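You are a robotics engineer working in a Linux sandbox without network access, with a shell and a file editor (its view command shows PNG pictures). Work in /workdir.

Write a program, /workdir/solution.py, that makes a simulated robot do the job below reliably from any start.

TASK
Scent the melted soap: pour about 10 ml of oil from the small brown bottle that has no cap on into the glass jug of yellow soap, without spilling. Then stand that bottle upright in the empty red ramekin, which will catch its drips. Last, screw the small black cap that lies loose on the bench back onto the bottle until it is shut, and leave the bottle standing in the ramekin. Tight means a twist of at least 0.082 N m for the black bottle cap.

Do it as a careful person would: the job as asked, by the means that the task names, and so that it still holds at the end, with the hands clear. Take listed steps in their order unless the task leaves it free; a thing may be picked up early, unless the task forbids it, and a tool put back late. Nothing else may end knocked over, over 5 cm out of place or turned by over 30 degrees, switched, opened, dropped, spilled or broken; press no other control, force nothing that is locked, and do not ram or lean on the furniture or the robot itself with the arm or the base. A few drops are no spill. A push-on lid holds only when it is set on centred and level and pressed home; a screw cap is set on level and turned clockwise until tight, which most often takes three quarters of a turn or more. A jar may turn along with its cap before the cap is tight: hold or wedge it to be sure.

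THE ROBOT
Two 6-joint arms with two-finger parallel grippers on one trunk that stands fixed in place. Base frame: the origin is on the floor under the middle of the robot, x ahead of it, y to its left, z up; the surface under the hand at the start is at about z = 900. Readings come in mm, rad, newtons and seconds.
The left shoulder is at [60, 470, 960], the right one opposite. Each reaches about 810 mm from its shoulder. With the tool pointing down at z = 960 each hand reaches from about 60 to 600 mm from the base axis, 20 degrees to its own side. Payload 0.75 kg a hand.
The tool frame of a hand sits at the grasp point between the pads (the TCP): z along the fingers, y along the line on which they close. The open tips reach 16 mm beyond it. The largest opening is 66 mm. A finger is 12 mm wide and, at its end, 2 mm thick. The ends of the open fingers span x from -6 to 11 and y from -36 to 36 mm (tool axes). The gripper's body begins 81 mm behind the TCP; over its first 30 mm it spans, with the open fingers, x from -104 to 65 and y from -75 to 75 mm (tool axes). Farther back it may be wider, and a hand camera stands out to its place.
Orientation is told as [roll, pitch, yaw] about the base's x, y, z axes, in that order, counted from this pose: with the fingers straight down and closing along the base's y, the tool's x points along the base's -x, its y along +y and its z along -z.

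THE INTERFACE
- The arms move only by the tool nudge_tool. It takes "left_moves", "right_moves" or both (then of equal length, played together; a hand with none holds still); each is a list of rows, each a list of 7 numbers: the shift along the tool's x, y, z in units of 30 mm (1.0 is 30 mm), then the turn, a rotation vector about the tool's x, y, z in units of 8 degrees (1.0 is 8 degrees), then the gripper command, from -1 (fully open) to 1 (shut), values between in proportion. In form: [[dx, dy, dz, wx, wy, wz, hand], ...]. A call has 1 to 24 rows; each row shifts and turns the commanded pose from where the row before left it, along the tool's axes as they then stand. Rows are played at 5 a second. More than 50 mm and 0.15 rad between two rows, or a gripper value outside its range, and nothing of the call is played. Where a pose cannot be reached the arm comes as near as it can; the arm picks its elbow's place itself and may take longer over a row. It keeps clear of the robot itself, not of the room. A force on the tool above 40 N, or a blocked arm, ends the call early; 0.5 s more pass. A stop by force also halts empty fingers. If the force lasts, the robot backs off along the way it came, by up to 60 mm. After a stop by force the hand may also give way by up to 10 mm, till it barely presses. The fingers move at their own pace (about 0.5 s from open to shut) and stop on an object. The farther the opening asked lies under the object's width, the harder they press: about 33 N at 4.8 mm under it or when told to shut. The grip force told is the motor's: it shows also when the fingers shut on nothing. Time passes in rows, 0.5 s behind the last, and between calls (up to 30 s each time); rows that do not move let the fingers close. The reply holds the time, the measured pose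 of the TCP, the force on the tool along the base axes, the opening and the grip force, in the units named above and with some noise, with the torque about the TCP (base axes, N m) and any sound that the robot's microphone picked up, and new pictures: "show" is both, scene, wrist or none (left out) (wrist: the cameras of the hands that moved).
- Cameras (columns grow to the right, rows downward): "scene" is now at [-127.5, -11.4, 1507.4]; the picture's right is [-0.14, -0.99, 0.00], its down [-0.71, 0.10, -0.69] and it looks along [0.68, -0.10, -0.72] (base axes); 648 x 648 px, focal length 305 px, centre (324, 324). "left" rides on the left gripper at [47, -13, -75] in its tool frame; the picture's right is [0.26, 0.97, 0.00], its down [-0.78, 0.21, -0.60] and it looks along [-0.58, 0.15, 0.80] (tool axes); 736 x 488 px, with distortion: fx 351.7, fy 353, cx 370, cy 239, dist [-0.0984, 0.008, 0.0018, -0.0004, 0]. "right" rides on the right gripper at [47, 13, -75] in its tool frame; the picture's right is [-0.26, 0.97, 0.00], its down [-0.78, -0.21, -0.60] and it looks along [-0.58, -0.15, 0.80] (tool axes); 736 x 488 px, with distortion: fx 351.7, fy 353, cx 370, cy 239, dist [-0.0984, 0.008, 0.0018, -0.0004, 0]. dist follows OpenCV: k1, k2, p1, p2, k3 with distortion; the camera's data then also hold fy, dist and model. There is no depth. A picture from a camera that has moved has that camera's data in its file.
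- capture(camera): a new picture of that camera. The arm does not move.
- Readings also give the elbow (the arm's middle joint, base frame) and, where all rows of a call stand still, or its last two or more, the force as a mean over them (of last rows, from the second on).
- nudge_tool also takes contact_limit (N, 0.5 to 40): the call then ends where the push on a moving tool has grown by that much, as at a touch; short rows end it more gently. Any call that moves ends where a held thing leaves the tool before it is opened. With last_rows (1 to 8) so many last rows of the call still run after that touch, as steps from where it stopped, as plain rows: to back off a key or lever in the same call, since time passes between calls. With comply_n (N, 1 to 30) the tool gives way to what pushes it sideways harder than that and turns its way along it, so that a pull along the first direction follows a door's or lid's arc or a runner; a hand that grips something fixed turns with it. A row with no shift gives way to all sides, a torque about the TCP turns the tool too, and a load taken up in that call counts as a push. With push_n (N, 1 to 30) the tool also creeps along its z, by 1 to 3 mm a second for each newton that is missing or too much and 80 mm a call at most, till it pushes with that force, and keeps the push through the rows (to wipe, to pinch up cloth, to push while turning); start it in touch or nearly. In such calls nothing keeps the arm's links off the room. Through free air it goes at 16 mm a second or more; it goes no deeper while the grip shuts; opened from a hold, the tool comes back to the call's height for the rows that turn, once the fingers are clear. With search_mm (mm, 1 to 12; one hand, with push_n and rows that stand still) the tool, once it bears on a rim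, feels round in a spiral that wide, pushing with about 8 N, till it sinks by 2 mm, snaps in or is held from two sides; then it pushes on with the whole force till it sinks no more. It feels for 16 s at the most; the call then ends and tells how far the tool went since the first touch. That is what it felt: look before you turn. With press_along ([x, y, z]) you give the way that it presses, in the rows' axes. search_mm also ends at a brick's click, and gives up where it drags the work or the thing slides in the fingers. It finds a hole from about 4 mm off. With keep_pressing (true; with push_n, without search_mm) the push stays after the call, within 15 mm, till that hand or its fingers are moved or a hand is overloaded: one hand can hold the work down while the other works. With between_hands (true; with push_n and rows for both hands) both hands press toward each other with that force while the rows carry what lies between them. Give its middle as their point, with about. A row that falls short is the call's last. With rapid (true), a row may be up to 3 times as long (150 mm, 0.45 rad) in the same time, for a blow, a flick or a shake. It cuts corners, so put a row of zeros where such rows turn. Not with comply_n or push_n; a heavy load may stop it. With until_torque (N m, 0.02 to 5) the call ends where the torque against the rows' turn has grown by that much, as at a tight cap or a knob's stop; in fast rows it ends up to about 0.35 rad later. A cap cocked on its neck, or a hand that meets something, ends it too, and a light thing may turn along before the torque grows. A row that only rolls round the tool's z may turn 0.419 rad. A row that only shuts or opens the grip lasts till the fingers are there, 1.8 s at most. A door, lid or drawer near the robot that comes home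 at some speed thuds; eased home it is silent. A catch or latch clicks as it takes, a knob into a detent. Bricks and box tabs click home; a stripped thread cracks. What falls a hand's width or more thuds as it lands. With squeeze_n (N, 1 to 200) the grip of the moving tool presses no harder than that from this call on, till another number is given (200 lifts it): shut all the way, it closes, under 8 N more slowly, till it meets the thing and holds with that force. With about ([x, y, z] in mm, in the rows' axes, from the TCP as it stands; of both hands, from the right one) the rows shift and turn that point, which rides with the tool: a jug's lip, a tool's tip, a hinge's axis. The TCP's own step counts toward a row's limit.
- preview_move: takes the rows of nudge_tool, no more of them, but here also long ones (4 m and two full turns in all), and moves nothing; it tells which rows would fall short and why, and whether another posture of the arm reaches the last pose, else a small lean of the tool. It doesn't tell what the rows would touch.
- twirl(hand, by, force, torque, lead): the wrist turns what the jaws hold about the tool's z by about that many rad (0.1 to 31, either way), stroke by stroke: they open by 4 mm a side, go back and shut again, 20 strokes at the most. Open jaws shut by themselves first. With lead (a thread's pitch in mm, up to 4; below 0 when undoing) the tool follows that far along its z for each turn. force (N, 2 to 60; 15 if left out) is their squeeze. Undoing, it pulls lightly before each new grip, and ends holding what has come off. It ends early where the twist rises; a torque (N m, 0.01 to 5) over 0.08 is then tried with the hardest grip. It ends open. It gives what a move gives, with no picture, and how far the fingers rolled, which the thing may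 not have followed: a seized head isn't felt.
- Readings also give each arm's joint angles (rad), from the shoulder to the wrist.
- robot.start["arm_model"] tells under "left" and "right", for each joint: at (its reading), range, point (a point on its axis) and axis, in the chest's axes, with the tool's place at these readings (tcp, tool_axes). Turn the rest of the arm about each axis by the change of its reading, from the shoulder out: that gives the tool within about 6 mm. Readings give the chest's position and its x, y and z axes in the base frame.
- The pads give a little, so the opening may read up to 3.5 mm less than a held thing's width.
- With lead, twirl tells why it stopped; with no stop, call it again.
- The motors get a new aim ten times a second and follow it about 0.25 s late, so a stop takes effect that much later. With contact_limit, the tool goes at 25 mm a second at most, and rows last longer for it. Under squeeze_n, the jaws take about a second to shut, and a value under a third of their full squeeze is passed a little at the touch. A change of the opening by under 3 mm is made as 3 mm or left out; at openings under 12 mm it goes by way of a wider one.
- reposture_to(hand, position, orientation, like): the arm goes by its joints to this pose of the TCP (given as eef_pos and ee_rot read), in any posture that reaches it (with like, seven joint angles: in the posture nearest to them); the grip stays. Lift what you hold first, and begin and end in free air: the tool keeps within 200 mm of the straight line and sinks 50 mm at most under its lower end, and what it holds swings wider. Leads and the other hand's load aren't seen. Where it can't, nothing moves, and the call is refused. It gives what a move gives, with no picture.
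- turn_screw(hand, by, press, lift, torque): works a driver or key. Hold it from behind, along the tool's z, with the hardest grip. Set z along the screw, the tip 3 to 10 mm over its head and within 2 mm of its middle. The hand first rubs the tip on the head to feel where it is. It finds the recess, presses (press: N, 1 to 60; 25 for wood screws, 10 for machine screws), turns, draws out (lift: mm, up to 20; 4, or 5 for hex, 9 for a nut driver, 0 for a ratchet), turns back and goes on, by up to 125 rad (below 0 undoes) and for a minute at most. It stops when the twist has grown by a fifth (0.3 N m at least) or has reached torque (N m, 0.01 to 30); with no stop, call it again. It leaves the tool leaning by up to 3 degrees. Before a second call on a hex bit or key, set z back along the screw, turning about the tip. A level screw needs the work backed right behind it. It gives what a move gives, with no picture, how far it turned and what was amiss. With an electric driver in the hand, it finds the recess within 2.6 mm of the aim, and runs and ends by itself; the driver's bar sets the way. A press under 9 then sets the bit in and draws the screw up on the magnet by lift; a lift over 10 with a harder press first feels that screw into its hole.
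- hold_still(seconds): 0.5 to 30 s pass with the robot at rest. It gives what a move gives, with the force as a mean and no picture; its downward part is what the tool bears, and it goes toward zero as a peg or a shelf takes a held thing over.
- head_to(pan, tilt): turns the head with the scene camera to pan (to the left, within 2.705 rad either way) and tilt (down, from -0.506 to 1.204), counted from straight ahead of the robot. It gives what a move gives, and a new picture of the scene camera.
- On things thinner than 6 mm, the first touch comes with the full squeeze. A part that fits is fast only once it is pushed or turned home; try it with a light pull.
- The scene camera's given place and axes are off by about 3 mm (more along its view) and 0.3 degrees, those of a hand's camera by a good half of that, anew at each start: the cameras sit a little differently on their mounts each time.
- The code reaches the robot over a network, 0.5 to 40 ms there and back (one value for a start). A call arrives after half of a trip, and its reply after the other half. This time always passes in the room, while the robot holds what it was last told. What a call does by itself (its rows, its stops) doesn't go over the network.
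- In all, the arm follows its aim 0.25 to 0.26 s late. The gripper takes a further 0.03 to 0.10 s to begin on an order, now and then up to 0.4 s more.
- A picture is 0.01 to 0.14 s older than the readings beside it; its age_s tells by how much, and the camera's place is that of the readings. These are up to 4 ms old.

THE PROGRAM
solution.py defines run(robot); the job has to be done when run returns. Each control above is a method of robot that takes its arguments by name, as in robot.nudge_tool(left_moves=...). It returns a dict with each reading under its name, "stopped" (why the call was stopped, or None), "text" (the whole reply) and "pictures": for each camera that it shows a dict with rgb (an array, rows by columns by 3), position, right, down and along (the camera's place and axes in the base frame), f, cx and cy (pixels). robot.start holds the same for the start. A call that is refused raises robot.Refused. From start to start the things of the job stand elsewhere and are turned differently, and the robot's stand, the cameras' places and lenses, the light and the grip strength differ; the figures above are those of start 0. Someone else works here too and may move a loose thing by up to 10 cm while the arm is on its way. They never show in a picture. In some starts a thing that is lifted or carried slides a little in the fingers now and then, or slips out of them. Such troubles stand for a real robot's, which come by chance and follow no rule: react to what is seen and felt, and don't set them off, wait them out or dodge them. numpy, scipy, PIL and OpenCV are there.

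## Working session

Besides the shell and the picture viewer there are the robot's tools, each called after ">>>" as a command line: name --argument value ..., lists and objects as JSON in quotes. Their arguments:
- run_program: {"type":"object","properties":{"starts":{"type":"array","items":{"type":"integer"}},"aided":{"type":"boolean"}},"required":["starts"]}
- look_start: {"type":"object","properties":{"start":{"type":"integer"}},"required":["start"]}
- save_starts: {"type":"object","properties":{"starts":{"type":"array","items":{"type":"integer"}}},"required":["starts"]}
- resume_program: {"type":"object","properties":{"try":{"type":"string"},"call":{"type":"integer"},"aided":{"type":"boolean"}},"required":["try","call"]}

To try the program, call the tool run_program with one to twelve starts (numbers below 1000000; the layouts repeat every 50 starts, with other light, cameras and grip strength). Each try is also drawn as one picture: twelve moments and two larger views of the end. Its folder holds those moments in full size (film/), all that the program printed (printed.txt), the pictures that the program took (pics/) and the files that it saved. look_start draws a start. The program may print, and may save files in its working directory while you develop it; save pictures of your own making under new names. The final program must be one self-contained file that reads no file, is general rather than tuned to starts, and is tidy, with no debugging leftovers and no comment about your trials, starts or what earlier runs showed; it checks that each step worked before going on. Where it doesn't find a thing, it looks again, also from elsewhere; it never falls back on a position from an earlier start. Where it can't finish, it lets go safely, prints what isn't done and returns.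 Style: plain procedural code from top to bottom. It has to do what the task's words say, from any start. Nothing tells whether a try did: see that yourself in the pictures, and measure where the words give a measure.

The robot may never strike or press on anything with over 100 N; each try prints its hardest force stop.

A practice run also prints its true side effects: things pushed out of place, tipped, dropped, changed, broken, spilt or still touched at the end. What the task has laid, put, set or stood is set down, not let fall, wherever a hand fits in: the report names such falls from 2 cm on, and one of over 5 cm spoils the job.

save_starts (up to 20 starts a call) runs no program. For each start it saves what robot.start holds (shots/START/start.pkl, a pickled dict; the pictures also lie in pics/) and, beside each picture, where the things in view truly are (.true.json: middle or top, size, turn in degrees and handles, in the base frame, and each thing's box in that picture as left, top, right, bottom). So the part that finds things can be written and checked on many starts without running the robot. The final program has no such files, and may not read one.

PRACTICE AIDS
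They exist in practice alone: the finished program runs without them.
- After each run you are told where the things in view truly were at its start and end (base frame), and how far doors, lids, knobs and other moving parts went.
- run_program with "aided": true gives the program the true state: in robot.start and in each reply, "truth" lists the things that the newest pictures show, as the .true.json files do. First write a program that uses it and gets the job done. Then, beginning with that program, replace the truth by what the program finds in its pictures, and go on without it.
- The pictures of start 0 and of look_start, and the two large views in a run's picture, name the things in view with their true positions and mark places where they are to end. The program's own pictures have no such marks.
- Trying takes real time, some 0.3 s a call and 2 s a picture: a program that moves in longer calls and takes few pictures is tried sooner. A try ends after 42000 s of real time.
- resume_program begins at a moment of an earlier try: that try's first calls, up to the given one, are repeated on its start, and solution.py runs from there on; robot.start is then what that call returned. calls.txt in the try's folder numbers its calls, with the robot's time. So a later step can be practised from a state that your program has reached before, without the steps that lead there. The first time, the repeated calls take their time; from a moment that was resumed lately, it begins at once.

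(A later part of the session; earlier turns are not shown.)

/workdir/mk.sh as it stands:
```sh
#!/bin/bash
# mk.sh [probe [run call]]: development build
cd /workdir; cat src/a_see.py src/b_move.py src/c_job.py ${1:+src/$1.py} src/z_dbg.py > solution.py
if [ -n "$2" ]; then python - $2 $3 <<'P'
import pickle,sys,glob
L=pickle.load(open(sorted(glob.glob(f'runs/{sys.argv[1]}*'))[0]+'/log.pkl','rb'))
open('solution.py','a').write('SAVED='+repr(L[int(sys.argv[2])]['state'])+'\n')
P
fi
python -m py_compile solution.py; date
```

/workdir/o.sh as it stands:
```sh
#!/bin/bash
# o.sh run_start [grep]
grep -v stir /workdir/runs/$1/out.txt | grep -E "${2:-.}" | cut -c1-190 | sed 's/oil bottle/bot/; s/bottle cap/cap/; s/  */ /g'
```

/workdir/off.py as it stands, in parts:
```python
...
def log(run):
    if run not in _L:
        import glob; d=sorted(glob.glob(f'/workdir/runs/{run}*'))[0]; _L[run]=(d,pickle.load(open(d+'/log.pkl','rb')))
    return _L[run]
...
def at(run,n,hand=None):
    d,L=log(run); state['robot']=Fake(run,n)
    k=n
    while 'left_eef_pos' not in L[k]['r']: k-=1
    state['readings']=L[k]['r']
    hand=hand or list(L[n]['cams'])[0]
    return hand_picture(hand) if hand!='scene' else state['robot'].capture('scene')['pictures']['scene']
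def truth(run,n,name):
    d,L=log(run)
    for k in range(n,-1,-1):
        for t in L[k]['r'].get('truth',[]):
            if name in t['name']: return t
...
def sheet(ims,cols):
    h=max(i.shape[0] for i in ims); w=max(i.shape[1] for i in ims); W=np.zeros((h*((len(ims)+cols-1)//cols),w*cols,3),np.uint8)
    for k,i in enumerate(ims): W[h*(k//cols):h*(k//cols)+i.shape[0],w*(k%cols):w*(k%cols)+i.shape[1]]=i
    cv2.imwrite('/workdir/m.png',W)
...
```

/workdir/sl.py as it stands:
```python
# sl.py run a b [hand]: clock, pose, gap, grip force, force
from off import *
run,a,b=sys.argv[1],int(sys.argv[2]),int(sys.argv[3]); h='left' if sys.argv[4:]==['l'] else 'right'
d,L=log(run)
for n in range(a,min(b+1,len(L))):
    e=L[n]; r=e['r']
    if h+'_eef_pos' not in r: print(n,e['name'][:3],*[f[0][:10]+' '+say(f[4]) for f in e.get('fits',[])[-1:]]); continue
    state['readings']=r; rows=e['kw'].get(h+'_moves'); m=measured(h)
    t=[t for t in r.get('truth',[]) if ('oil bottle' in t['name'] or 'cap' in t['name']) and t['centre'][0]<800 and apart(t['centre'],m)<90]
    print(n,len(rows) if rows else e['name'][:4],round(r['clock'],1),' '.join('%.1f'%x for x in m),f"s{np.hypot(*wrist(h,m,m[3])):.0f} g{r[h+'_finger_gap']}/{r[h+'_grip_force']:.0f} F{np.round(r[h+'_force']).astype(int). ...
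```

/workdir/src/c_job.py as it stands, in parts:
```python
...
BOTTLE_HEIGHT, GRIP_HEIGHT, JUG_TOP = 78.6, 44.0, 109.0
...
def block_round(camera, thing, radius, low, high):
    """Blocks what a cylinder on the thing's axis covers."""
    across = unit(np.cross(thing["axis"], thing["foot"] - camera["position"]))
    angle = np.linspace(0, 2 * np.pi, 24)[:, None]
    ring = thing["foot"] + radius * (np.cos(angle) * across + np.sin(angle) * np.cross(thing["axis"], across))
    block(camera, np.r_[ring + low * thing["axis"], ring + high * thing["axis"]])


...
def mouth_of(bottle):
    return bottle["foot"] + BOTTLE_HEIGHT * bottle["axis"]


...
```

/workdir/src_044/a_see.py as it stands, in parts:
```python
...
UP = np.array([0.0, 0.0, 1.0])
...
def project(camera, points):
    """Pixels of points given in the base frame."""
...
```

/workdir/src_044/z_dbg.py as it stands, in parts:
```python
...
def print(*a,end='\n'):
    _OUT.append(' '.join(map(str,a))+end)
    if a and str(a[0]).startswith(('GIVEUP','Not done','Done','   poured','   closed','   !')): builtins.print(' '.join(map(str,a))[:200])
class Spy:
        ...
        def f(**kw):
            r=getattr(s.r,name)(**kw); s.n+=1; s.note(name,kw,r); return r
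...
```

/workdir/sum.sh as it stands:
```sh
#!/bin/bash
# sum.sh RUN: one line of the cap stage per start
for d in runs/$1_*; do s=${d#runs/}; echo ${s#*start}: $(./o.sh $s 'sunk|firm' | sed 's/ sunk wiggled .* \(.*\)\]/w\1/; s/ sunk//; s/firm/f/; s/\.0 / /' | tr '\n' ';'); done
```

```bash
cd /workdir && python sl.py 049_start117 10 20; echo; python sl.py 049_start96 11 17; ./o.sh 049_start117 'fit#1[0-9]'; echo; grep stir runs/049_start113/out.txt | tr '\n' ';'; echo; ./o.sh 049_start113 'TRUE|miss'; ./o.sh 049_start115 'TRUE|miss'; ./sum.sh 049
```

```text
10 4 14.8 473.6 -138.2 949.4 46.6 -3.7 0.1 s405 g65.9/0 F[-10,-9,2] tw-0.09 tle:494,-130,900t0
11 cap BOTTLE sc=1.00 sh=0.94 foot=[ 491.3 -123.3  898.9] ax=[-1.1  3.2]
12 4 16.2 487.0 -121.2 944.1 46.3 -4.0 0.0 s425 g65.9/0 F[-12,-10,-1] tw0.07 tle:494,-130,900t0
13 3 17.3 488.5 -122.5 943.6 46.0 -4.1 0.3 s426 g65.9/0 F[-11,-10,0] tw-0.10 tle:494,-130,900t0
14 cap BOTTLE sc=0.98 sh=0.93 foot=[ 492.  -123.1  899.3] ax=[-2.   2.7]
15 3 18.6 489.4 -123.0 943.6 45.7 -4.2 0.3 s427 g31.9/24 F[-5,-2,4] tw0.05 tle:493,-129,900t0
16 4 19.9 489.2 -123.4 951.6 45.3 -3.8 0.1 s430 g31.9/24 F[0,2,-11] tw0.01 tle:493,-129,908t0
17 cap BOTTLE sc=0.62 sh=0.97 foot=[ 490.5 -122.9  907.3] ax=[-1.4  3.4]
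18 5 21.6 488.7 -124.1 981.5 45.3 -3.9 0.1 s440 g31.9/24 F[2,1,-10] tw-0.06 tle:492,-129,938t1
19 5 23.4 490.3 -123.6 1070.8 45.8 -4.3 -0.0 s479 g0.0/19 F[4,1,3] tw-0.07 tle:510,-72,892t91
20 hold 24.4 490.0 -123.2 1070.9 45.9 -4.0 0.0 s479 g0.0/18 F[0,0,1] tw0.09 tle:510,-72,892t91

11 cap BOTTLE sc=0.98 sh=0.92 foot=[453.2 -58.9 907.1] ax=[-1.9 -0.9]
12 3 14.3 449.4 -61.1 952.1 48.2 -1.3 -0.3 s434 g30.4/33 F[-8,-10,2] tw-0.04 tle:454,-66,900t0
13 4 15.6 448.8 -60.3 959.8 47.4 -1.4 -0.5 s439 g30.4/33 F[1,-1,-10] tw-0.05 tle:454,-65,907t1
14 cap BOTTLE sc=0.85 sh=0.98 foot=[450.6 -57.2 914.6] ax=[-1.6 -0.1]
15 5 17.2 449.2 -59.9 989.5 47.4 -1.4 -0.5 s450 g30.4/33 F[2,0,-11] tw-0.03 tle:454,-65,937t1
16 5 19.1 447.8 -60.3 1071.2 47.7 -1.3 -0.3 s483 g0.0/26 F[-3,-3,-2] tw0.02 tle:463,-56,900t0
17 hold 20.1 447.8 -60.3 1071.2 47.7 -1.3 -0.3 s483 g0.0/26 F[-3,-3,-2] tw0.01 tle:463,-56,900t0
 fit#11 BOTTLE sc=1.00 sh=0.94 foot=[ 491.3 -123.3 898.9] d=[-0.7 -0.2 -0.4] ax=[-1.1 3.2]
 fit#14 BOTTLE sc=0.98 sh=0.93 foot=[ 492. -123.1 899.3] d=[0.6 0.1 0.5] ax=[-2. 2.7]
 fit#17 BOTTLE sc=0.62 sh=0.97 foot=[ 490.5 -122.9 907.3] d=[-1.7 1.5 0. ] ax=[-1.4 3.4]

   stir 27 71.9 0.009;   stir 31 72.9 0.007;   stir 35 74.3 0.006;   stir 39 76.1 0.009;   stir 43 77.3 0.166;   stir 47 78.9 0.159;   stir 51 80.3 0.953;   stir 55 81.6 0.005;   stir 59 82.8 0.201;   stir 63 84.4 0.429;   stir 67 86.0 0.523;
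 TRUE bot@94 [416. 89. 947.] y53 t0 z908 ramekin@94 [418. 82. 923.] y-49 t0 z900 cap@94 [ 601. -272. 908.] y-85 t0 z900
 TRUE bot@161 [363. -92. 948.] y39 t0 z908 ramekin@161 [365. -98. 923.] y-62 t0 z900 cap@161 [ 461. -256. 908.] y-78 t0 z900
 TRUE bot@194 [363. -92. 948.] y41 t2 z908 ramekin@194 [365. -98. 923.] y-62 t0 z900 cap@194 [364. -91. 986.] y-164 t3 z978
 TRUE bot@290 [418. 85. 947.] y59 t0 z908 ramekin@290 [418. 82. 923.] y-49 t0 z900 cap@290 [418. 85. 982.] y111 t0 z974
 TRUE bot@132 [373. -93. 947.] y-166 t0 z908 ramekin@132 [ 369. -101. 923.] y35 t0 z900 cap@132 [ 544. -268. 908.] y-96 t0 z900
 TRUE bot@148 [374. -92. 948.] y-166 t0 z908 ramekin@148 [ 369. -101. 923.] y35 t0 z900 cap@148 [ 544. -268. 908.] y-96 t0 z900
 TRUE bot@182 [374. -92. 947.] y-166 t0 z908 ramekin@182 [ 369. -101. 923.] y35 t0 z900 cap@182 [375. -94. 995.] y175 t2 z987
 TRUE bot@284 [480. 158. 947.] y-125 t0 z908 ramekin@284 [481. 137. 923.] y64 t0 z900 cap@284 [480. 158. 982.] y113 t0 z974
100: 0 0 -0.1;w-6.3; f 440 0.228 0.071; f 445 0.201 0.071; f 450 0.2 0.071; f 455 0.409 0.071;
112: 0 0 -1.5;w-2.1; 0 0 -0.1;w-0.1; 1.5 0 0.6;w-0.5; -1.5 0 -8.3; f 430 0.177 0.071; f 435 0.21 0.071; f 440 0.207 0.071; f 445 0.468 0.071;
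113: 0 0 -9.2; f 450 0.185 0.065; f 460 0.183 0.066; f 465 0.396 0.066;
114: 0 0 -0.2;w-0.3; 0 0 -0.0;w-5.8; f 440 0.184 0.068; f 450 0.227 0.068; f 455 0.382 0.068;
115: 0 0 -0.8;w-9.1; f 425 0.181 0.069; f 430 0.225 0.069; f 435 0.215 0.069; f 440 0.402 0.069;
116: 0 0 -0.3;w; 0 0 -0.0;w-1.3; 1.5 0 -0.3;w-0.5; -1.5 0 -9.3; f 460 0.2 0.07; f 465 0.211 0.07; f 470 0.491 0.07;
117:
118: 0 0 -1.1;w-7.8; f 440 0.223 0.074; f 445 0.228 0.074; f 450 0.354 0.074;
119: 0 0 -0.5;w; 0 0 0.0;w-1.7; 1.5 0 0.1;w-0.6; -1.5 0 -9.6; f 445 0.208 0.066; f 450 0.213 0.066; f 455 0.411 0.066;
120: 0 0 -0.1;w-0.1; 0 0 -0.1;w-6.6; f 430 0.191 0.063; f 435 0.202 0.063; f 440 0.447 0.063;
121: 0 0 -2.2;w-6.5; f 445 0.204 0.073; f 450 0.229 0.073; f 455 0.309 0.073;
96: 0 0 -1.1;w-5.1; f 435 0.202 0.071; f 440 0.223 0.071; f 445 0.494 0.071;
```

```bash
cd /workdir && cat src/p9.py; ./mk.sh p9; grep -h poured runs/039_*/out.txt
```

```text
_pp=pouring_pose
def pouring_pose(hand,jug): return _pp(hand,free_spot(hand,560,45))
def probe(robot):
    begin(robot); locate('ramekin'); locate('loose cap'); persist(pour)
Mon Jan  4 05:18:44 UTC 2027
   poured 79.5 7 88.3 59.0 oil bottle@74 [ 446.  -39. 1063.] y-4 t90 z1042
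   poured 82.5 6 91.4 60.0 oil bottle@83 [ 511. -100. 1064.] y-13 t92 z1042
   poured 84.0 7 93.0 58.0 oil bottle@86 [ 407.  -12. 1061.] y177 t91 z1037
   poured 79.5 6 88.5 59.0 oil bottle@73 [ 417.   -2. 1068.] y176 t87 z1047
```

>>> run_program --starts '[113,114,122,123,124,126,127,128,129,130]' --aided true

```text
start 113: the program ran to its end; ended at 64 s after 81 calls; force stops 0; side effects: spilled 8 ml or g; lemongrass oil is still touched; something was spilt; picture: runs/050_start113/film.png
truly, at the start (base frame, mm): lemongrass oil bottle middle [423.0, -116.0, 939.0], turned 38.0 degrees; glass measuring jug middle [711.0, -150.0, 954.0], turned 112.0 degrees; ramekin middle [418.0, 82.0, 923.0], turned -49.0 degrees; microwave time dial middle [642.0, 537.0, 1046.0], turned to 0.0 degrees (shut 0.0, open 330.0); microwave start button middle [653.0, 516.0, 946.0], slid to -0.0 (shut 0.0, open 2.0); microwave stop button middle [649.0, 559.0, 946.0], slid to -0.0 (shut 0.0, open 2.0); black bottle cap middle [601.0, -272.0, 908.0], turned -85.0 degrees; soap mould middle [668.0, -411.0, 914.0], turned -85.0 degrees
truly, at the end (base frame, mm): lemongrass oil bottle middle [457.0, -92.0, 1076.0], turned 36.0 degrees; glass measuring jug middle [711.0, -150.0, 954.0], turned 112.0 degrees; ramekin middle [418.0, 82.0, 923.0], turned -49.0 degrees; black bottle cap middle [601.0, -272.0, 908.0], turned -85.0 degrees; stirring spoon middle [740.0, -129.0, 965.0], turned 173.0 degrees; microwave time dial middle [642.0, 537.0, 1046.0], turned to 0.0 degrees (shut 0.0, open 330.0); kitchen scale tare button middle [580.0, 238.0, 919.0], slid to -0.0 (shut 0.0, open 2.0); small dish middle [786.0, 39.0, 916.0], turned -85.0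 degrees; teaspoon middle [714.0, 145.0, 907.0], turned 10.0 degrees; microwave start button middle [653.0, 516.0, 946.0], slid to -0.0 (shut 0.0, open 2.0); microwave stop button middle [649.0, 559.0, 946.0], slid to -0.0 (shut 0.0, open 2.0)
truly, parts that move: microwave time dial turns from 0 (shut) to 330 (open) degrees: 0 at the start, 0 to 0 on the way, 0 at the end; microwave start button slides from 0 (shut) to 2 (open) mm: -0 at the start, -0 to -0 on the way, -0 at the end; microwave stop button slides from 0 (shut) to 2 (open) mm: -0 at the start, -0 to -0 on the way, -0 at the end; kitchen scale tare button slides from 0 (shut) to 2 (open) mm: -0 at the start, -0 to -0 on the way, -0 at the end
   poured 80.40000000000003 6 88.6 59.0 oil bottle@77 [ 475.  -71. 1067.] y-6 t90 z1043

start 114: the program ran to its end; ended at 67 s after 93 calls; force stops 0; side effects: spilled 12 ml or g; lemongrass oil is still touched; something was spilt; picture: runs/050_start114/film.png
truly, at the start (base frame, mm): lemongrass oil bottle middle [464.0, -57.0, 939.0], turned 104.0 degrees; glass measuring jug middle [627.0, -37.0, 954.0], turned 108.0 degrees; ramekin middle [379.0, 101.0, 923.0], turned -82.0 degrees; kitchen scale tare button middle [518.0, 359.0, 919.0], slid to -0.0 (shut 0.0, open 2.0); microwave time dial middle [598.0, 653.0, 1046.0], turned to 0.0 degrees (shut 0.0, open 330.0); soap mould middle [574.0, -420.0, 914.0], turned -88.0 degrees; kitchen scale middle [602.0, 417.0, 909.0], turned -88.0 degrees; microwave start button middle [607.0, 631.0, 946.0], slid to -0.0 (shut 0.0, open 2.0); soap mould middle [570.0, -295.0, 914.0], turned -88.0 degrees; microwave stop button middle [606.0, 675.0, 946.0], slid to -0.0 (shut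 0.0, open 2.0)
truly, at the end (base frame, mm): lemongrass oil bottle middle [402.0, -29.0, 1071.0], turned 120.0 degrees; glass measuring jug middle [627.0, -37.0, 954.0], turned 108.0 degrees; ramekin middle [379.0, 101.0, 923.0], turned -82.0 degrees; stirring spoon middle [657.0, -17.0, 965.0], turned 170.0 degrees; kitchen scale tare button middle [518.0, 359.0, 919.0], slid to -0.0 (shut 0.0, open 2.0); microwave time dial middle [598.0, 653.0, 1046.0], turned to 0.0 degrees (shut 0.0, open 330.0); kitchen scale middle [602.0, 417.0, 909.0], turned -88.0 degrees; small dish middle [713.0, 148.0, 916.0], turned -88.0 degrees; microwave start button middle [607.0, 631.0, 946.0], slid to -0.0 (shut 0.0, open 2.0); soap mould middle [670.0, -292.0, 914.0], turned -88.0 degrees; microwave stop button middle [606.0, 675.0, 946.0], slid to -0.0 (shut 0.0, open 2.0); teaspoon middle [647.0, 258.0, 907.0], turned 7.0 degrees
truly, parts that move: kitchen scale tare button slides from 0 (shut) to 2 (open) mm: -0 at the start, -0 to -0 on the way, -0 at the end; microwave time dial turns from 0 (shut) to 330 (open) degrees: 0 at the start, 0 to 0 on the way, 0 at the end; microwave start button slides from 0 (shut) to 2 (open) mm: -0 at the start, -0 to -0 on the way, -0 at the end; microwave stop button slides from 0 (shut) to 2 (open) mm: -0 at the start, -0 to -0 on the way, -0 at the end; spray button slides from 0 (shut) to 6 (open) mm: -0 at the start, -0 to -0 on the way, -0 at the end
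   poured 84.60000000000005 7 92.9 63.0 oil bottle@89 [ 415.   -5. 1064.] y-4 t93 z1042

start 122: the program ran to its end; ended at 63 s after 86 calls; force stops 0; side effects: spilled 9 ml or g; lemongrass oil is still touched; something was spilt; picture: runs/050_start122/film.png
truly, at the start (base frame, mm): lemongrass oil bottle middle [484.0, -61.0, 939.0], turned 77.0 degrees; glass measuring jug middle [663.0, -94.0, 954.0], turned 103.0 degrees; ramekin middle [538.0, 135.0, 923.0], turned 16.0 degrees; black bottle cap middle [535.0, -197.0, 908.0], turned -94.0 degrees; microwave time dial middle [703.0, 595.0, 1046.0], turned to 0.0 degrees (shut 0.0, open 330.0); soap mould middle [580.0, -345.0, 914.0], turned -94.0 degrees
truly, at the end (base frame, mm): lemongrass oil bottle middle [425.0, -58.0, 1073.0], turned 85.0 degrees; glass measuring jug middle [663.0, -94.0, 954.0], turned 103.0 degrees; ramekin middle [538.0, 135.0, 923.0], turned 16.0 degrees; black bottle cap middle [535.0, -197.0, 908.0], turned -94.0 degrees; stirring spoon middle [695.0, -78.0, 965.0], turned 164.0 degrees; soap mould middle [580.0, -345.0, 914.0], turned -94.0 degrees; small dish middle [767.0, 81.0, 916.0], turned -94.0 degrees; kitchen scale tare button middle [594.0, 310.0, 919.0], slid to -0.0 (shut 0.0, open 2.0); soap mould middle [680.0, -352.0, 914.0], turned -94.0 degrees; microwave time dial middle [703.0, 595.0, 1046.0], turned to 0.0 degrees (shut 0.0, open 330.0); teaspoon middle [712.0, 197.0, 907.0], turned 1.0 degrees
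truly, parts that move: microwave time dial turns from 0 (shut) to 330 (open) degrees: 0 at the start, 0 to 0 on the way, 0 at the end; kitchen scale tare button slides from 0 (shut) to 2 (open) mm: -0 at the start, -0 to -0 on the way, -0 at the end
   poured 81.80000000000004 7 90.3 61.0 oil bottle@82 [ 442.  -35. 1065.] y-6 t89 z1046

start 123: the program ran to its end; ended at 66 s after 86 calls; force stops 0; side effects: spilled 12 ml or g; lemongrass oil is still touched; something was spilt; picture: runs/050_start123/film.png
truly, at the start (base frame, mm): lemongrass oil bottle middle [377.0, 21.0, 939.0], turned -133.0 degrees; glass measuring jug middle [664.0, -99.0, 954.0], turned 101.0 degrees; ramekin middle [565.0, 135.0, 923.0], turned 166.0 degrees; soap mould middle [565.0, -473.0, 914.0], turned -95.0 degrees; soap mould middle [576.0, -348.0, 914.0], turned -95.0 degrees; kitchen scale tare button middle [603.0, 307.0, 919.0], slid to -0.0 (shut 0.0, open 2.0); black bottle cap middle [534.0, -199.0, 908.0], turned -95.0 degrees; soap mould middle [665.0, -482.0, 914.0], turned -95.0 degrees; microwave time dial middle [717.0, 589.0, 1046.0], turned to 0.0 degrees (shut 0.0, open 330.0)
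truly, at the end (base frame, mm): lemongrass oil bottle middle [425.0, -55.0, 1072.0], turned -138.0 degrees; glass measuring jug middle [664.0, -99.0, 954.0], turned 101.0 degrees; ramekin middle [565.0, 135.0, 923.0], turned 166.0 degrees; black bottle cap middle [534.0, -199.0, 908.0], turned -95.0 degrees; stirring spoon middle [696.0, -83.0, 965.0], turned 163.0 degrees; soap mould middle [576.0, -348.0, 914.0], turned -95.0 degrees; small dish middle [771.0, 74.0, 916.0], turned -95.0 degrees; kitchen scale tare button middle [603.0, 307.0, 919.0], slid to -0.0 (shut 0.0, open 2.0); soap mould middle [676.0, -357.0, 914.0], turned -95.0 degrees; teaspoon middle [719.0, 191.0, 907.0], turned 0.0 degrees; microwave time dial middle [717.0, 589.0, 1046.0], turned to 0.0 degrees (shut 0.0, open 330.0)
truly, parts that move: kitchen scale tare button slides from 0 (shut) to 2 (open) mm: -0 at the start, -0 to -0 on the way, -0 at the end; microwave time dial turns from 0 (shut) to 330 (open) degrees: 0 at the start, 0 to 0 on the way, 0 at the end
   poured 81.80000000000004 7 90.2 59.0 oil bottle@82 [ 441.  -36. 1063.] y177 t91 z1039

start 124: the program ran to its end; ended at 69 s after 97 calls; force stops 0; side effects: spilled 9 ml or g; lemongrass oil is still touched; something was spilt; picture: runs/050_start124/film.png
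truly, at the start (base frame, mm): lemongrass oil bottle middle [402.0, -120.0, 939.0], turned -82.0 degrees; glass measuring jug middle [677.0, -189.0, 954.0], turned 102.0 degrees; ramekin middle [462.0, -24.0, 923.0], turned 145.0 degrees; black bottle cap middle [548.0, -290.0, 908.0], turned -95.0 degrees; microwave time dial middle [728.0, 500.0, 1046.0], turned to 0.0 degrees (shut 0.0, open 330.0)
truly, at the end (base frame, mm): lemongrass oil bottle middle [303.0, 30.0, 1066.0], turned -78.0 degrees; glass measuring jug middle [677.0, -189.0, 954.0], turned 102.0 degrees; ramekin middle [462.0, -24.0, 923.0], turned 145.0 degrees; kitchen scale tare button middle [615.0, 217.0, 919.0], slid to -0.0 (shut 0.0, open 2.0); microwave time dial middle [728.0, 500.0, 1046.0], turned to 0.0 degrees (shut 0.0, open 330.0)
truly, parts that move: microwave time dial turns from 0 (shut) to 330 (open) degrees: 0 at the start, 0 to 0 on the way, 0 at the end; kitchen scale tare button slides from 0 (shut) to 2 (open) mm: -0 at the start, -0 to -0 on the way, -0 at the end
   poured 86.00000000000006 7 94.1 58.0 oil bottle@93 [ 312.   57. 1059.] y-177 t88 z1038

start 126: the program ran to its end; ended at 62 s after 81 calls; force stops 0; side effects: spilled 10 ml or g; lemongrass oil is still touched; something was spilt; picture: runs/050_start126/film.png
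truly, at the start (base frame, mm): lemongrass oil bottle middle [341.0, -118.0, 939.0], turned -96.0 degrees; glass measuring jug middle [645.0, -163.0, 954.0], turned 108.0 degrees; ramekin middle [452.0, 118.0, 923.0], turned 69.0 degrees; microwave time dial middle [614.0, 527.0, 1046.0], turned to 0.0 degrees (shut 0.0, open 330.0); microwave start button middle [624.0, 505.0, 946.0], slid to -0.0 (shut 0.0, open 2.0); microwave stop button middle [623.0, 549.0, 946.0], slid to -0.0 (shut 0.0, open 2.0); black bottle cap middle [529.0, -278.0, 908.0], turned -88.0 degrees; kitchen scale middle [620.0, 290.0, 909.0], turned -88.0 degrees
truly, at the end (base frame, mm): lemongrass oil bottle middle [399.0, -30.0, 1076.0], turned -98.0 degrees; glass measuring jug middle [645.0, -163.0, 954.0], turned 108.0 degrees; ramekin middle [452.0, 118.0, 923.0], turned 69.0 degrees; stirring spoon middle [675.0, -143.0, 965.0], turned 170.0 degrees; black bottle cap middle [529.0, -278.0, 908.0], turned -88.0 degrees; microwave time dial middle [614.0, 527.0, 1046.0], turned to 0.0 degrees (shut 0.0, open 330.0); kitchen scale tare button middle [535.0, 233.0, 919.0], slid to -0.0 (shut 0.0, open 2.0); small dish middle [731.0, 22.0, 916.0], turned -88.0 degrees; teaspoon middle [665.0, 132.0, 907.0], turned 7.0 degrees; microwave start button middle [624.0, 505.0, 946.0], slid to -0.0 (shut 0.0, open 2.0); microwave stop button middle [623.0, 549.0, 946.0], slid to -0.0 (shut 0.0, open 2.0); kitchen scale middle [620.0, 290.0, 909.0], turned -88.0 degrees
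truly, parts that move: microwave time dial turns from 0 (shut) to 330 (open) degrees: 0 at the start, 0 to 0 on the way, 0 at the end; microwave start button slides from 0 (shut) to 2 (open) mm: -0 at the start, -0 to -0 on the way, -0 at the end; microwave stop button slides from 0 (shut) to 2 (open) mm: -0 at the start, -0 to -0 on the way, -0 at the end; kitchen scale tare button slides from 0 (shut) to 2 (open) mm: -0 at the start, -0 to -0 on the way, -0 at the end
   poured 80.40000000000003 7 88.7 59.0 oil bottle@77 [ 415.   -6. 1068.] y-180 t90 z1049

start 127: the program ran to its end; ended at 64 s after 78 calls; force stops 0; side effects: spilled 7 ml or g; lemongrass oil is still touched; something was spilt; picture: runs/050_start127/film.png
truly, at the start (base frame, mm): lemongrass oil bottle middle [492.0, -245.0, 939.0], turned -35.0 degrees; glass measuring jug middle [706.0, -152.0, 954.0], turned 113.0 degrees; ramekin middle [482.0, 25.0, 923.0], turned -107.0 degrees; microwave time dial middle [615.0, 533.0, 1046.0], turned to 0.0 degrees (shut 0.0, open 330.0); microwave start button middle [627.0, 512.0, 946.0], slid to -0.0 (shut 0.0, open 2.0); microwave stop button middle [622.0, 556.0, 946.0], slid to -0.0 (shut 0.0, open 2.0); microwave door middle [613.0, 764.0, 1041.0], turned to 0.0 degrees (shut 0.0, open 100.0); black bottle cap middle [600.0, -276.0, 908.0], turned -83.0 degrees
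truly, at the end (base frame, mm): lemongrass oil bottle middle [478.0, -111.0, 1073.0], turned -29.0 degrees; glass measuring jug middle [706.0, -152.0, 954.0], turned 113.0 degrees; ramekin middle [482.0, 25.0, 923.0], turned -107.0 degrees; black bottle cap middle [600.0, -276.0, 908.0], turned -83.0 degrees; stirring spoon middle [735.0, -130.0, 965.0], turned 175.0 degrees; microwave time dial middle [615.0, 533.0, 1046.0], turned to 0.0 degrees (shut 0.0, open 330.0); small dish middle [775.0, 40.0, 916.0], turned -83.0 degrees; kitchen scale tare button middle [563.0, 233.0, 919.0], slid to -0.0 (shut 0.0, open 2.0); microwave start button middle [627.0, 512.0, 946.0], slid to -0.0 (shut 0.0, open 2.0); microwave stop button middle [622.0, 556.0, 946.0], slid to -0.0 (shut 0.0, open 2.0); teaspoon middle [700.0, 144.0, 907.0], turned 12.0 degrees; microwave door middle [613.0, 764.0, 1041.0], turned to 0.0 degrees (shut 0.0, open 100.0); soap mould middle [771.0, -402.0, 914.0], turned -83.0 degrees
truly, parts that move: microwave time dial turns from 0 (shut) to 330 (open) degrees: 0 at the start, 0 to 0 on the way, 0 at the end; microwave start button slides from 0 (shut) to 2 (open) mm: -0 at the start, -0 to -0 on the way, -0 at the end; microwave stop button slides from 0 (shut) to 2 (open) mm: -0 at the start, -0 to -0 on the way, -0 at the end; microwave door turns from 0 (shut) to 100 (open) degrees: 0 at the start, 0 to 0 on the way, 0 at the end; kitchen scale tare button slides from 0 (shut) to 2 (open) mm: -0 at the start, -0 to -0 on the way, -0 at the end
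   poured 76.20000000000002 7 87.2 58.0 oil bottle@74 [ 496.  -92. 1065.] y178 t88 z1043

start 128: the program ran to its end; ended at 68 s after 93 calls; force stops 0; side effects: spilled 12 ml or g; lemongrass oil is still touched; something was spilt; picture: runs/050_start128/film.png
truly, at the start (base frame, mm): lemongrass oil bottle middle [421.0, -152.0, 939.0], turned -154.0 degrees; glass measuring jug middle [694.0, -135.0, 954.0], turned 100.0 degrees; ramekin middle [457.0, 35.0, 923.0], turned 77.0 degrees; black bottle cap middle [560.0, -230.0, 908.0], turned -97.0 degrees
truly, at the end (base frame, mm): lemongrass oil bottle middle [465.0, -83.0, 1077.0], turned -147.0 degrees; glass measuring jug middle [694.0, -135.0, 954.0], turned 100.0 degrees; ramekin middle [457.0, 35.0, 923.0], turned 77.0 degrees; black bottle cap middle [560.0, -230.0, 908.0], turned -97.0 degrees; stirring spoon middle [726.0, -120.0, 965.0], turned 161.0 degrees; soap mould middle [598.0, -381.0, 914.0], turned -97.0 degrees; small dish middle [806.0, 35.0, 916.0], turned -97.0 degrees; kitchen scale tare button middle [646.0, 273.0, 919.0], slid to -0.0 (shut 0.0, open 2.0); teaspoon middle [758.0, 153.0, 907.0], turned -2.0 degrees
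truly, parts that move: kitchen scale tare button slides from 0 (shut) to 2 (open) mm: -0 at the start, -0 to -0 on the way, -0 at the end
   poured 84.60000000000005 6 92.9 62.0 oil bottle@89 [ 483.  -65. 1064.] y173 t92 z1040

start 129: the program ran to its end; ended at 68 s after 93 calls; force stops 0; side effects: spilled 13 ml or g; lemongrass oil is still touched; something was spilt; picture: runs/050_start129/film.png
truly, at the start (base frame, mm): lemongrass oil bottle middle [508.0, -73.0, 939.0], turned 43.0 degrees; glass measuring jug middle [687.0, -156.0, 954.0], turned 111.0 degrees; ramekin middle [451.0, 142.0, 923.0], turned 171.0 degrees; microwave time dial middle [625.0, 531.0, 1046.0], turned to 0.0 degrees (shut 0.0, open 330.0); microwave start button middle [636.0, 510.0, 946.0], slid to -0.0 (shut 0.0, open 2.0); microwave stop button middle [633.0, 554.0, 946.0], slid to -0.0 (shut 0.0, open 2.0); black bottle cap middle [576.0, -277.0, 908.0], turned -85.0 degrees; soap mould middle [642.0, -417.0, 914.0], turned -85.0 degrees; soap mould middle [652.0, -541.0, 914.0], turned -85.0 degrees
truly, at the end (base frame, mm): lemongrass oil bottle middle [430.0, -58.0, 1069.0], turned 47.0 degrees; glass measuring jug middle [687.0, -156.0, 954.0], turned 111.0 degrees; ramekin middle [451.0, 142.0, 923.0], turned 171.0 degrees; black bottle cap middle [576.0, -277.0, 908.0], turned -85.0 degrees; stirring spoon middle [717.0, -136.0, 965.0], turned 172.0 degrees; microwave time dial middle [625.0, 531.0, 1046.0], turned to 0.0 degrees (shut 0.0, open 330.0); kitchen scale tare button middle [560.0, 234.0, 919.0], slid to -0.0 (shut 0.0, open 2.0); small dish middle [764.0, 33.0, 916.0], turned -85.0 degrees; teaspoon middle [694.0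, 139.0, 907.0], turned 10.0 degrees; microwave start button middle [636.0, 510.0, 946.0], slid to -0.0 (shut 0.0, open 2.0); microwave stop button middle [633.0, 554.0, 946.0], slid to -0.0 (shut 0.0, open 2.0); kitchen scale middle [641.0, 295.0, 909.0], turned -85.0 degrees
truly, parts that move: microwave time dial turns from 0 (shut) to 330 (open) degrees: 0 at the start, 0 to 0 on the way, 0 at the end; microwave start button slides from 0 (shut) to 2 (open) mm: -0 at the start, -0 to -0 on the way, -0 at the end; microwave stop button slides from 0 (shut) to 2 (open) mm: -0 at the start, -0 to -0 on the way, -0 at the end; kitchen scale tare button slides from 0 (shut) to 2 (open) mm: -0 at the start, -0 to -0 on the way, -0 at the end
   poured 83.20000000000005 7 92.7 62.0 oil bottle@89 [ 446.  -38. 1061.] y-6 t93 z1036

start 130: the program ran to its end; ended at 73 s after 99 calls; force stops 0; side effects: spilled 13 ml or g; lemongrass oil is still touched; something was spilt; picture: runs/050_start130/film.png
truly, at the start (base frame, mm): lemongrass oil bottle middle [345.0, -140.0, 939.0], turned 177.0 degrees; glass measuring jug middle [655.0, -96.0, 954.0], turned 107.0 degrees; ramekin middle [378.0, 173.0, 923.0], turned 93.0 degrees; soap mould middle [590.0, -477.0, 914.0], turned -90.0 degrees; microwave time dial middle [646.0, 594.0, 1046.0], turned to 0.0 degrees (shut 0.0, open 330.0); soap mould middle [590.0, -352.0, 914.0], turned -90.0 degrees; microwave start button middle [655.0, 572.0, 946.0], slid to -0.0 (shut 0.0, open 2.0); black bottle cap middle [535.0, -208.0, 908.0], turned -90.0 degrees; kitchen scale middle [644.0, 358.0, 909.0], turned -90.0 degrees; microwave stop button middle [655.0, 616.0, 946.0], slid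 to -0.0 (shut 0.0, open 2.0)
truly, at the end (base frame, mm): lemongrass oil bottle middle [406.0, -31.0, 1074.0], turned 177.0 degrees; glass measuring jug middle [655.0, -96.0, 954.0], turned 107.0 degrees; ramekin middle [378.0, 173.0, 923.0], turned 93.0 degrees; black bottle cap middle [535.0, -208.0, 908.0], turned -90.0 degrees; stirring spoon middle [686.0, -78.0, 965.0], turned 168.0 degrees; microwave time dial middle [646.0, 594.0, 1046.0], turned to 0.0 degrees (shut 0.0, open 330.0); kitchen scale tare button middle [558.0, 303.0, 919.0], slid to -0.0 (shut 0.0, open 2.0); small dish middle [746.0, 86.0, 916.0], turned -90.0 degrees; teaspoon middle [684.0, 198.0, 907.0], turned 5.0 degrees; microwave start button middle [655.0, 572.0, 946.0], slid to -0.0 (shut 0.0, open 2.0); kitchen scale middle [644.0, 358.0, 909.0], turned -90.0 degrees; microwave stop button middle [655.0, 616.0, 946.0], slid to -0.0 (shut 0.0, open 2.0)
truly, parts that move: microwave time dial turns from 0 (shut) to 330 (open) degrees: 0 at the start, 0 to 0 on the way, 0 at the end; microwave start button slides from 0 (shut) to 2 (open) mm: -0 at the start, -0 to -0 on the way, -0 at the end; microwave stop button slides from 0 (shut) to 2 (open) mm: -0 at the start, -0 to -0 on the way, -0 at the end; kitchen scale tare button slides from 0 (shut) to 2 (open) mm: -0 at the start, -0 to -0 on the way, -0 at the end
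   poured 86.00000000000006 7 94.2 61.0 oil bottle@95 [ 421.  -14. 1063.] y-17 t93 z1041
```

```bash
cd /workdir && for s in 113 114 122 123 124 126 127 128 129 130; do echo $s: $(grep stir runs/050_start$s/out.txt | awk '$3>75{printf "%.0f:%.2f ",$3,$4}') $(grep poured runs/050_start$s/out.txt | grep -o ' t[0-9]*'); done; grep stir runs/050_start114/out.txt | tail -9| tr '\n' ';'; grep stir runs/050_start127/out.txt | tail -9| tr '\n' ';'; cat v.py; cat shots/0/pics/*scene.true.json | head -c 900
```

```text
113: 76:0.00 77:0.00 79:0.00 80:0.25 81:0.35 83:0.28 84:0.01 86:0.43 87:0.49 89:0.14 t90
114: 76:0.01 77:0.00 79:-0.00 80:-0.00 81:-0.00 83:0.00 84:0.46 86:0.40 87:0.43 88:0.37 90:0.33 92:0.40 93:0.85 t93
122: 76:-0.01 78:-0.00 79:0.00 80:-0.00 82:0.06 83:0.25 85:0.40 86:0.42 87:0.42 88:0.73 90:0.54 t89
123: 76:-0.00 77:-0.01 78:-0.01 80:-0.01 81:0.24 83:0.28 84:0.25 86:0.42 87:0.15 89:0.59 90:0.49 t91
124: 76:0.00 78:0.00 78:0.00 80:0.01 82:0.00 83:0.03 85:0.01 86:0.77 87:0.30 88:0.38 90:0.51 91:0.47 93:0.34 94:0.55 t88
126: 76:0.01 78:0.01 79:0.01 80:0.09 82:0.52 83:0.28 84:0.43 86:0.20 87:0.44 89:0.55 t90
127: 76:0.13 78:0.05 79:0.04 80:-0.00 82:0.12 83:0.28 85:0.36 86:0.30 87:0.22 t88
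128: 76:-0.00 78:-0.00 79:-0.01 80:-0.00 82:0.03 83:0.02 85:0.32 86:0.30 88:0.26 89:0.40 90:0.03 92:0.55 93:0.50 t92
129: 76:0.01 77:0.01 79:0.01 80:0.01 81:0.01 83:0.42 84:0.01 86:0.39 87:0.34 88:0.41 90:0.38 91:0.41 93:0.43 t93
130: 76:-0.00 77:-0.00 79:0.00 80:0.00 81:0.01 83:0.02 84:0.00 86:0.48 87:0.44 89:0.42 90:0.41 91:0.23 93:0.25 94:0.26 t93
   stir 55 81.4 -0.002;   stir 59 83.0 0.003;   stir 63 84.4 0.461;   stir 67 85.8 0.403;   stir 71 86.9 0.427;   stir 75 88.3 0.369;   stir 79 90.0 0.327;   stir 83 91.5 0.403;   stir 87 92.9 0.848;   stir 40 76.2 0.129;   stir 44 77.5 0.052;   stir 48 79.1 0.044;   stir 52 80.1 -0.003;   stir 56 81.9 0.12;   stir 60 83.2 0.281;   stir 64 84.6 0.356;   stir 68 86.2 0.304;   stir 72 87.2 0.219;# v.py cols scale w h gamma run:n ...   crops round the fit of call n
from off import *
cols,scale,w,h,g=int(sys.argv[1]),float(sys.argv[2]),int(sys.argv[3]),int(sys.argv[4]),float(sys.argv[5]); ims=[]
for a in sys.argv[6:]:
    run,ns=a.split(':')
    for n in map(int,ns.split(',')):
        d,L=log(run); cam=at(run,n); fits=[(globals()[f[0]],f[4]) for f in L[n].get('fits',[])]
        ims.append(draw(cam,fits,(w,h) if w else (0,0,cam['rgb'].shape[1],cam['rgb'].shape[0]),scale,g,f'{run}:{n}'))
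sheet(ims,cols)
{"time_s": 0.0, "things": [{"name": "lemongrass oil bottle", "centre": [419.0, -6.0, 939.0], "size": [33.0, 33.0, 79.0], "yaw": 117.0, "tilt": 0, "foot_top_z": [900.0, 979.0], "box": [286, 311, 300, 339]}, {"name": "glass measuring jug", "centre": [653.0, -74.0, 954.0], "size": [220.0, 159.0, 109.0], "yaw": 109.0, "tilt": 0, "foot_top_z": [900.0, 1009.0], "handles": [[687.0, -171.0, 966.0]], "box": [273, 237, 341, 291]}, {"name": "ramekin", "centre": [402.0, 101.0, 923.0], "size": [90.0, 88.0, 46.0], "yaw": -22.0, "tilt": 0, "foot_top_z": [900.0, 946.0], "box": [232, 319, 270, 357]}, {"name": "microwave time dial", "centre": [613.0, 615.0, 1046.0], "handles": [[610.0, 615.0, 1046.0]], "moves": "turns", "axis": [1.0, 0.05, 0.0], "pivot": [624.0, 616.0, 1046.0], "now": 0.0, "shut_open": [0.0, 330.0], "box": [30, 257, 54, 275]}, {"name": "kitchen scale tare button", "centre": [538.0, 320.0,
```

```bash
cd /workdir && cat > t16.py <<'E'
from off import *
# rows: one run each; per step the difference image over its three pictures
ims=[]
for a in sys.argv[1:]:
    run,ns=a.split(':'); d,L=log(run); ns=list(map(int,ns.split(',')))
    for n in ns:
        cams=[at(run,k) for k in (n-2,n-1,n)]; f=L[n]['fits'][-1][4]; c=project(cams[0],mouth_of(f)-15*UP).astype(int)
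        I=np.array([cv2.GaussianBlur(x['rgb'].astype(np.float32),(0,0),1) for x in cams]); med=np.median(I,0)
        k=np.abs(I-med)[:,max(c[1]-60,0):c[1]+60,c[0]-100:c[0]+100].reshape(3,-1).max(1).argmax()
        box=(slice(max(c[1]-60,0),c[1]+60),slice(c[0]-100,c[0]+100))
        A=cams[k]['rgb'][box][...,::-1]; D=np.clip(np.ptp(I,axis=0)[box]*8,0,255).astype(np.uint8)
        im=cv2.resize(np.vstack([A,D]),None,fx=1.5,fy=1.5); cv2.putText(im,f'{run[-3:]}:{n}',(3,14),0,.5,(0,255,0),1); ims.append(im)
sheet(ims,len(ns))
E
python t16.py 050_start114:55,59,63,67,83 050_start127:40,44,56,60,72 050_start113:51,55,59,63,71
```

```text
(no output)
```

View /workdir/m.png

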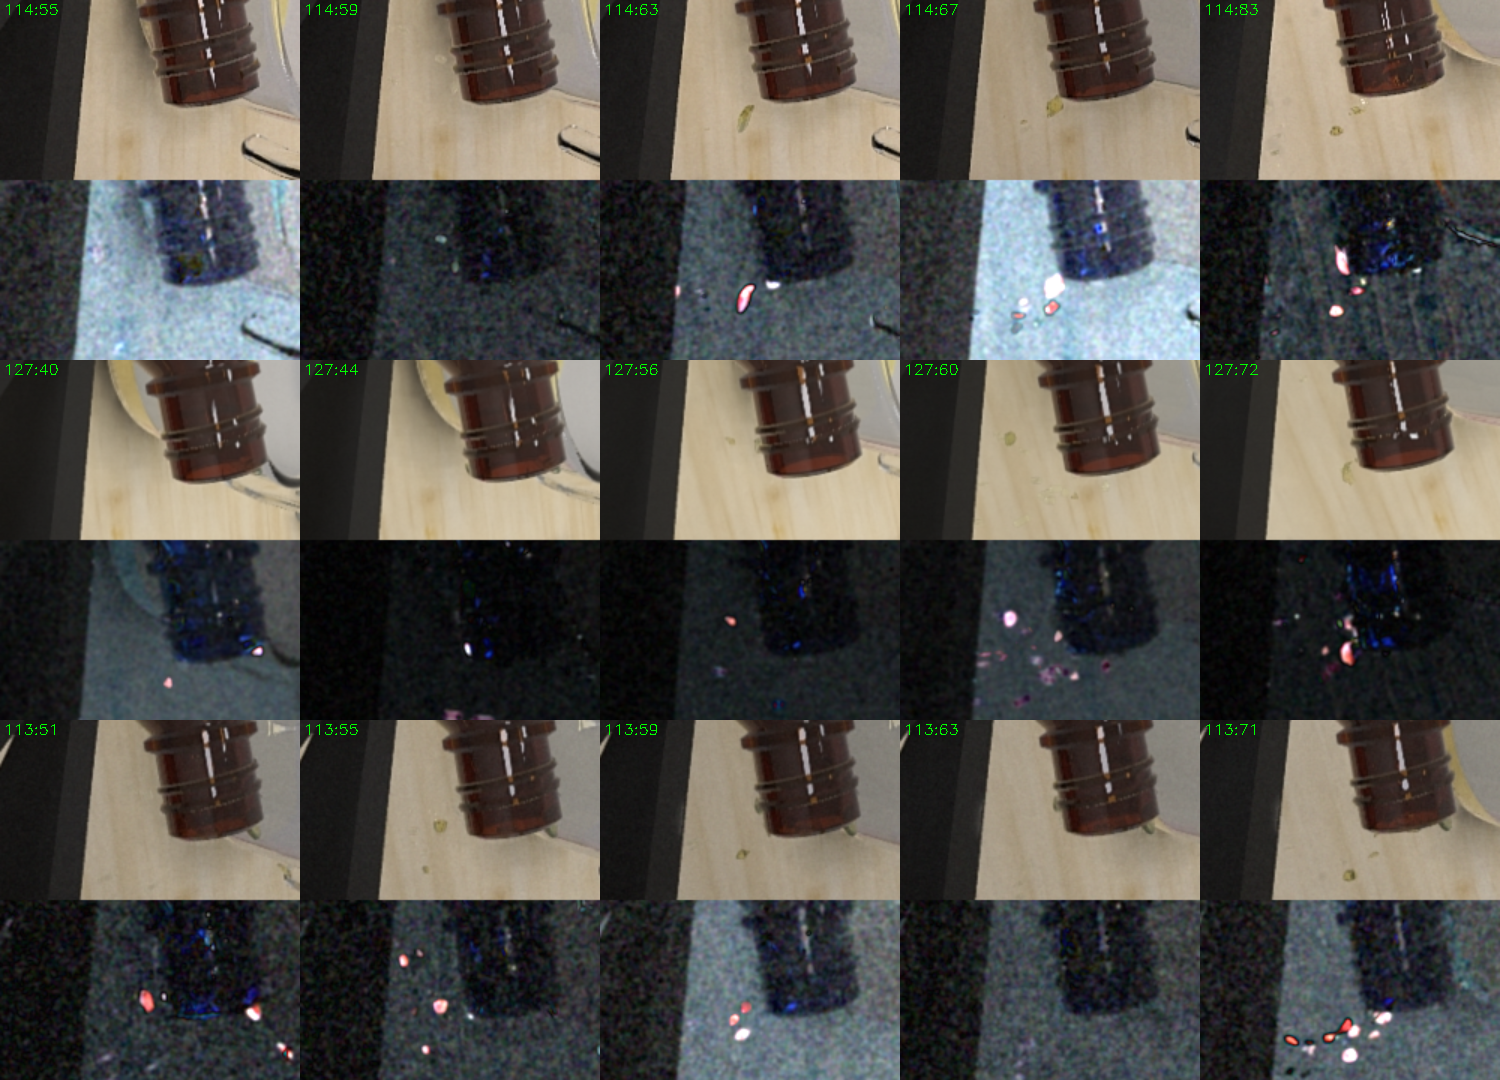

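```bash
cd /workdir && cat > t17.py <<'E'
# per pouring step: true tilt, estimated tilt, per-picture droplet areas and counts
from off import *
import glob,re,multiprocessing as mp
def one(d):
    run=d[5:]; _,L=log(run); t=open(d+'/out.txt').read(); out=[]
    if 'poured' not in t: return run,None
    for n,est,val in re.findall(r'stir (\d+) (\S+) (\S+)',t):
        n=int(n); pictures=[at(run,k) for k in (n-2,n-1,n)]; camera=pictures[-1]
        bottle=max((f[4] for f in L[n]['fits']),key=lambda f:f['share'])
        block_round(camera, bottle, 17.2, 0, 53); block_round(camera, bottle, 9.2, 50, BOTTLE_HEIGHT - 0.3)
        below = dict(camera, blocked=np.zeros_like(camera["blocked"]))
        block_round(below, dict(foot=bottle["foot"] + (BOTTLE_HEIGHT - 3) * bottle["axis"], axis=-UP), 15, 0, 60)
        zone = (below["blocked"] > 0) & (camera["blocked"] == 0)
        ys,xs=np.nonzero(zone); box=(slice(max(ys.min()-12,0),ys.max()+12),slice(max(xs.min()-12,0),xs.max()+12))
        out.append(dict(n=n,est=float(est),val=float(val),true=truth(run,n,'oil bottle')['tilt'],zone=zone[box],rgb=np.array([p['rgb'][box] for p in pictures])))
    return run,out
if __name__=='__main__':
    ds=sorted(glob.glob('runs/03[6789]_*')+glob.glob('runs/04[0149]_*')+glob.glob('runs/050_*'))
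    with mp.Pool(4) as p: R={r:o for r,o in p.map(one,ds) if o}
    pickle.dump(R,open('pours.pkl','wb')); print(len(R))
E
time python t17.py; for r in 036 037 038 040 041 044 049; do echo $r $(grep -h poured runs/${r}_*/out.txt | grep -o ' t[0-9]*' | tr -d 't\n'); done
```

```text
76
036 90 90 91 90 88 89 90
037 91 90 91 90 89 89
038 92 92 91 87 91 91 91 90 89 87 91
040 87 89 90 91 91 89 92 89 89 90
041 94 89 93 91 91 91 91 99 91 92
044 89 90 90 90 91 91 89
049 91 89 87 92 90 90 91 90 90 90 90
real	0m15.350s
user	0m23.604s
sys	0m2.313s
```

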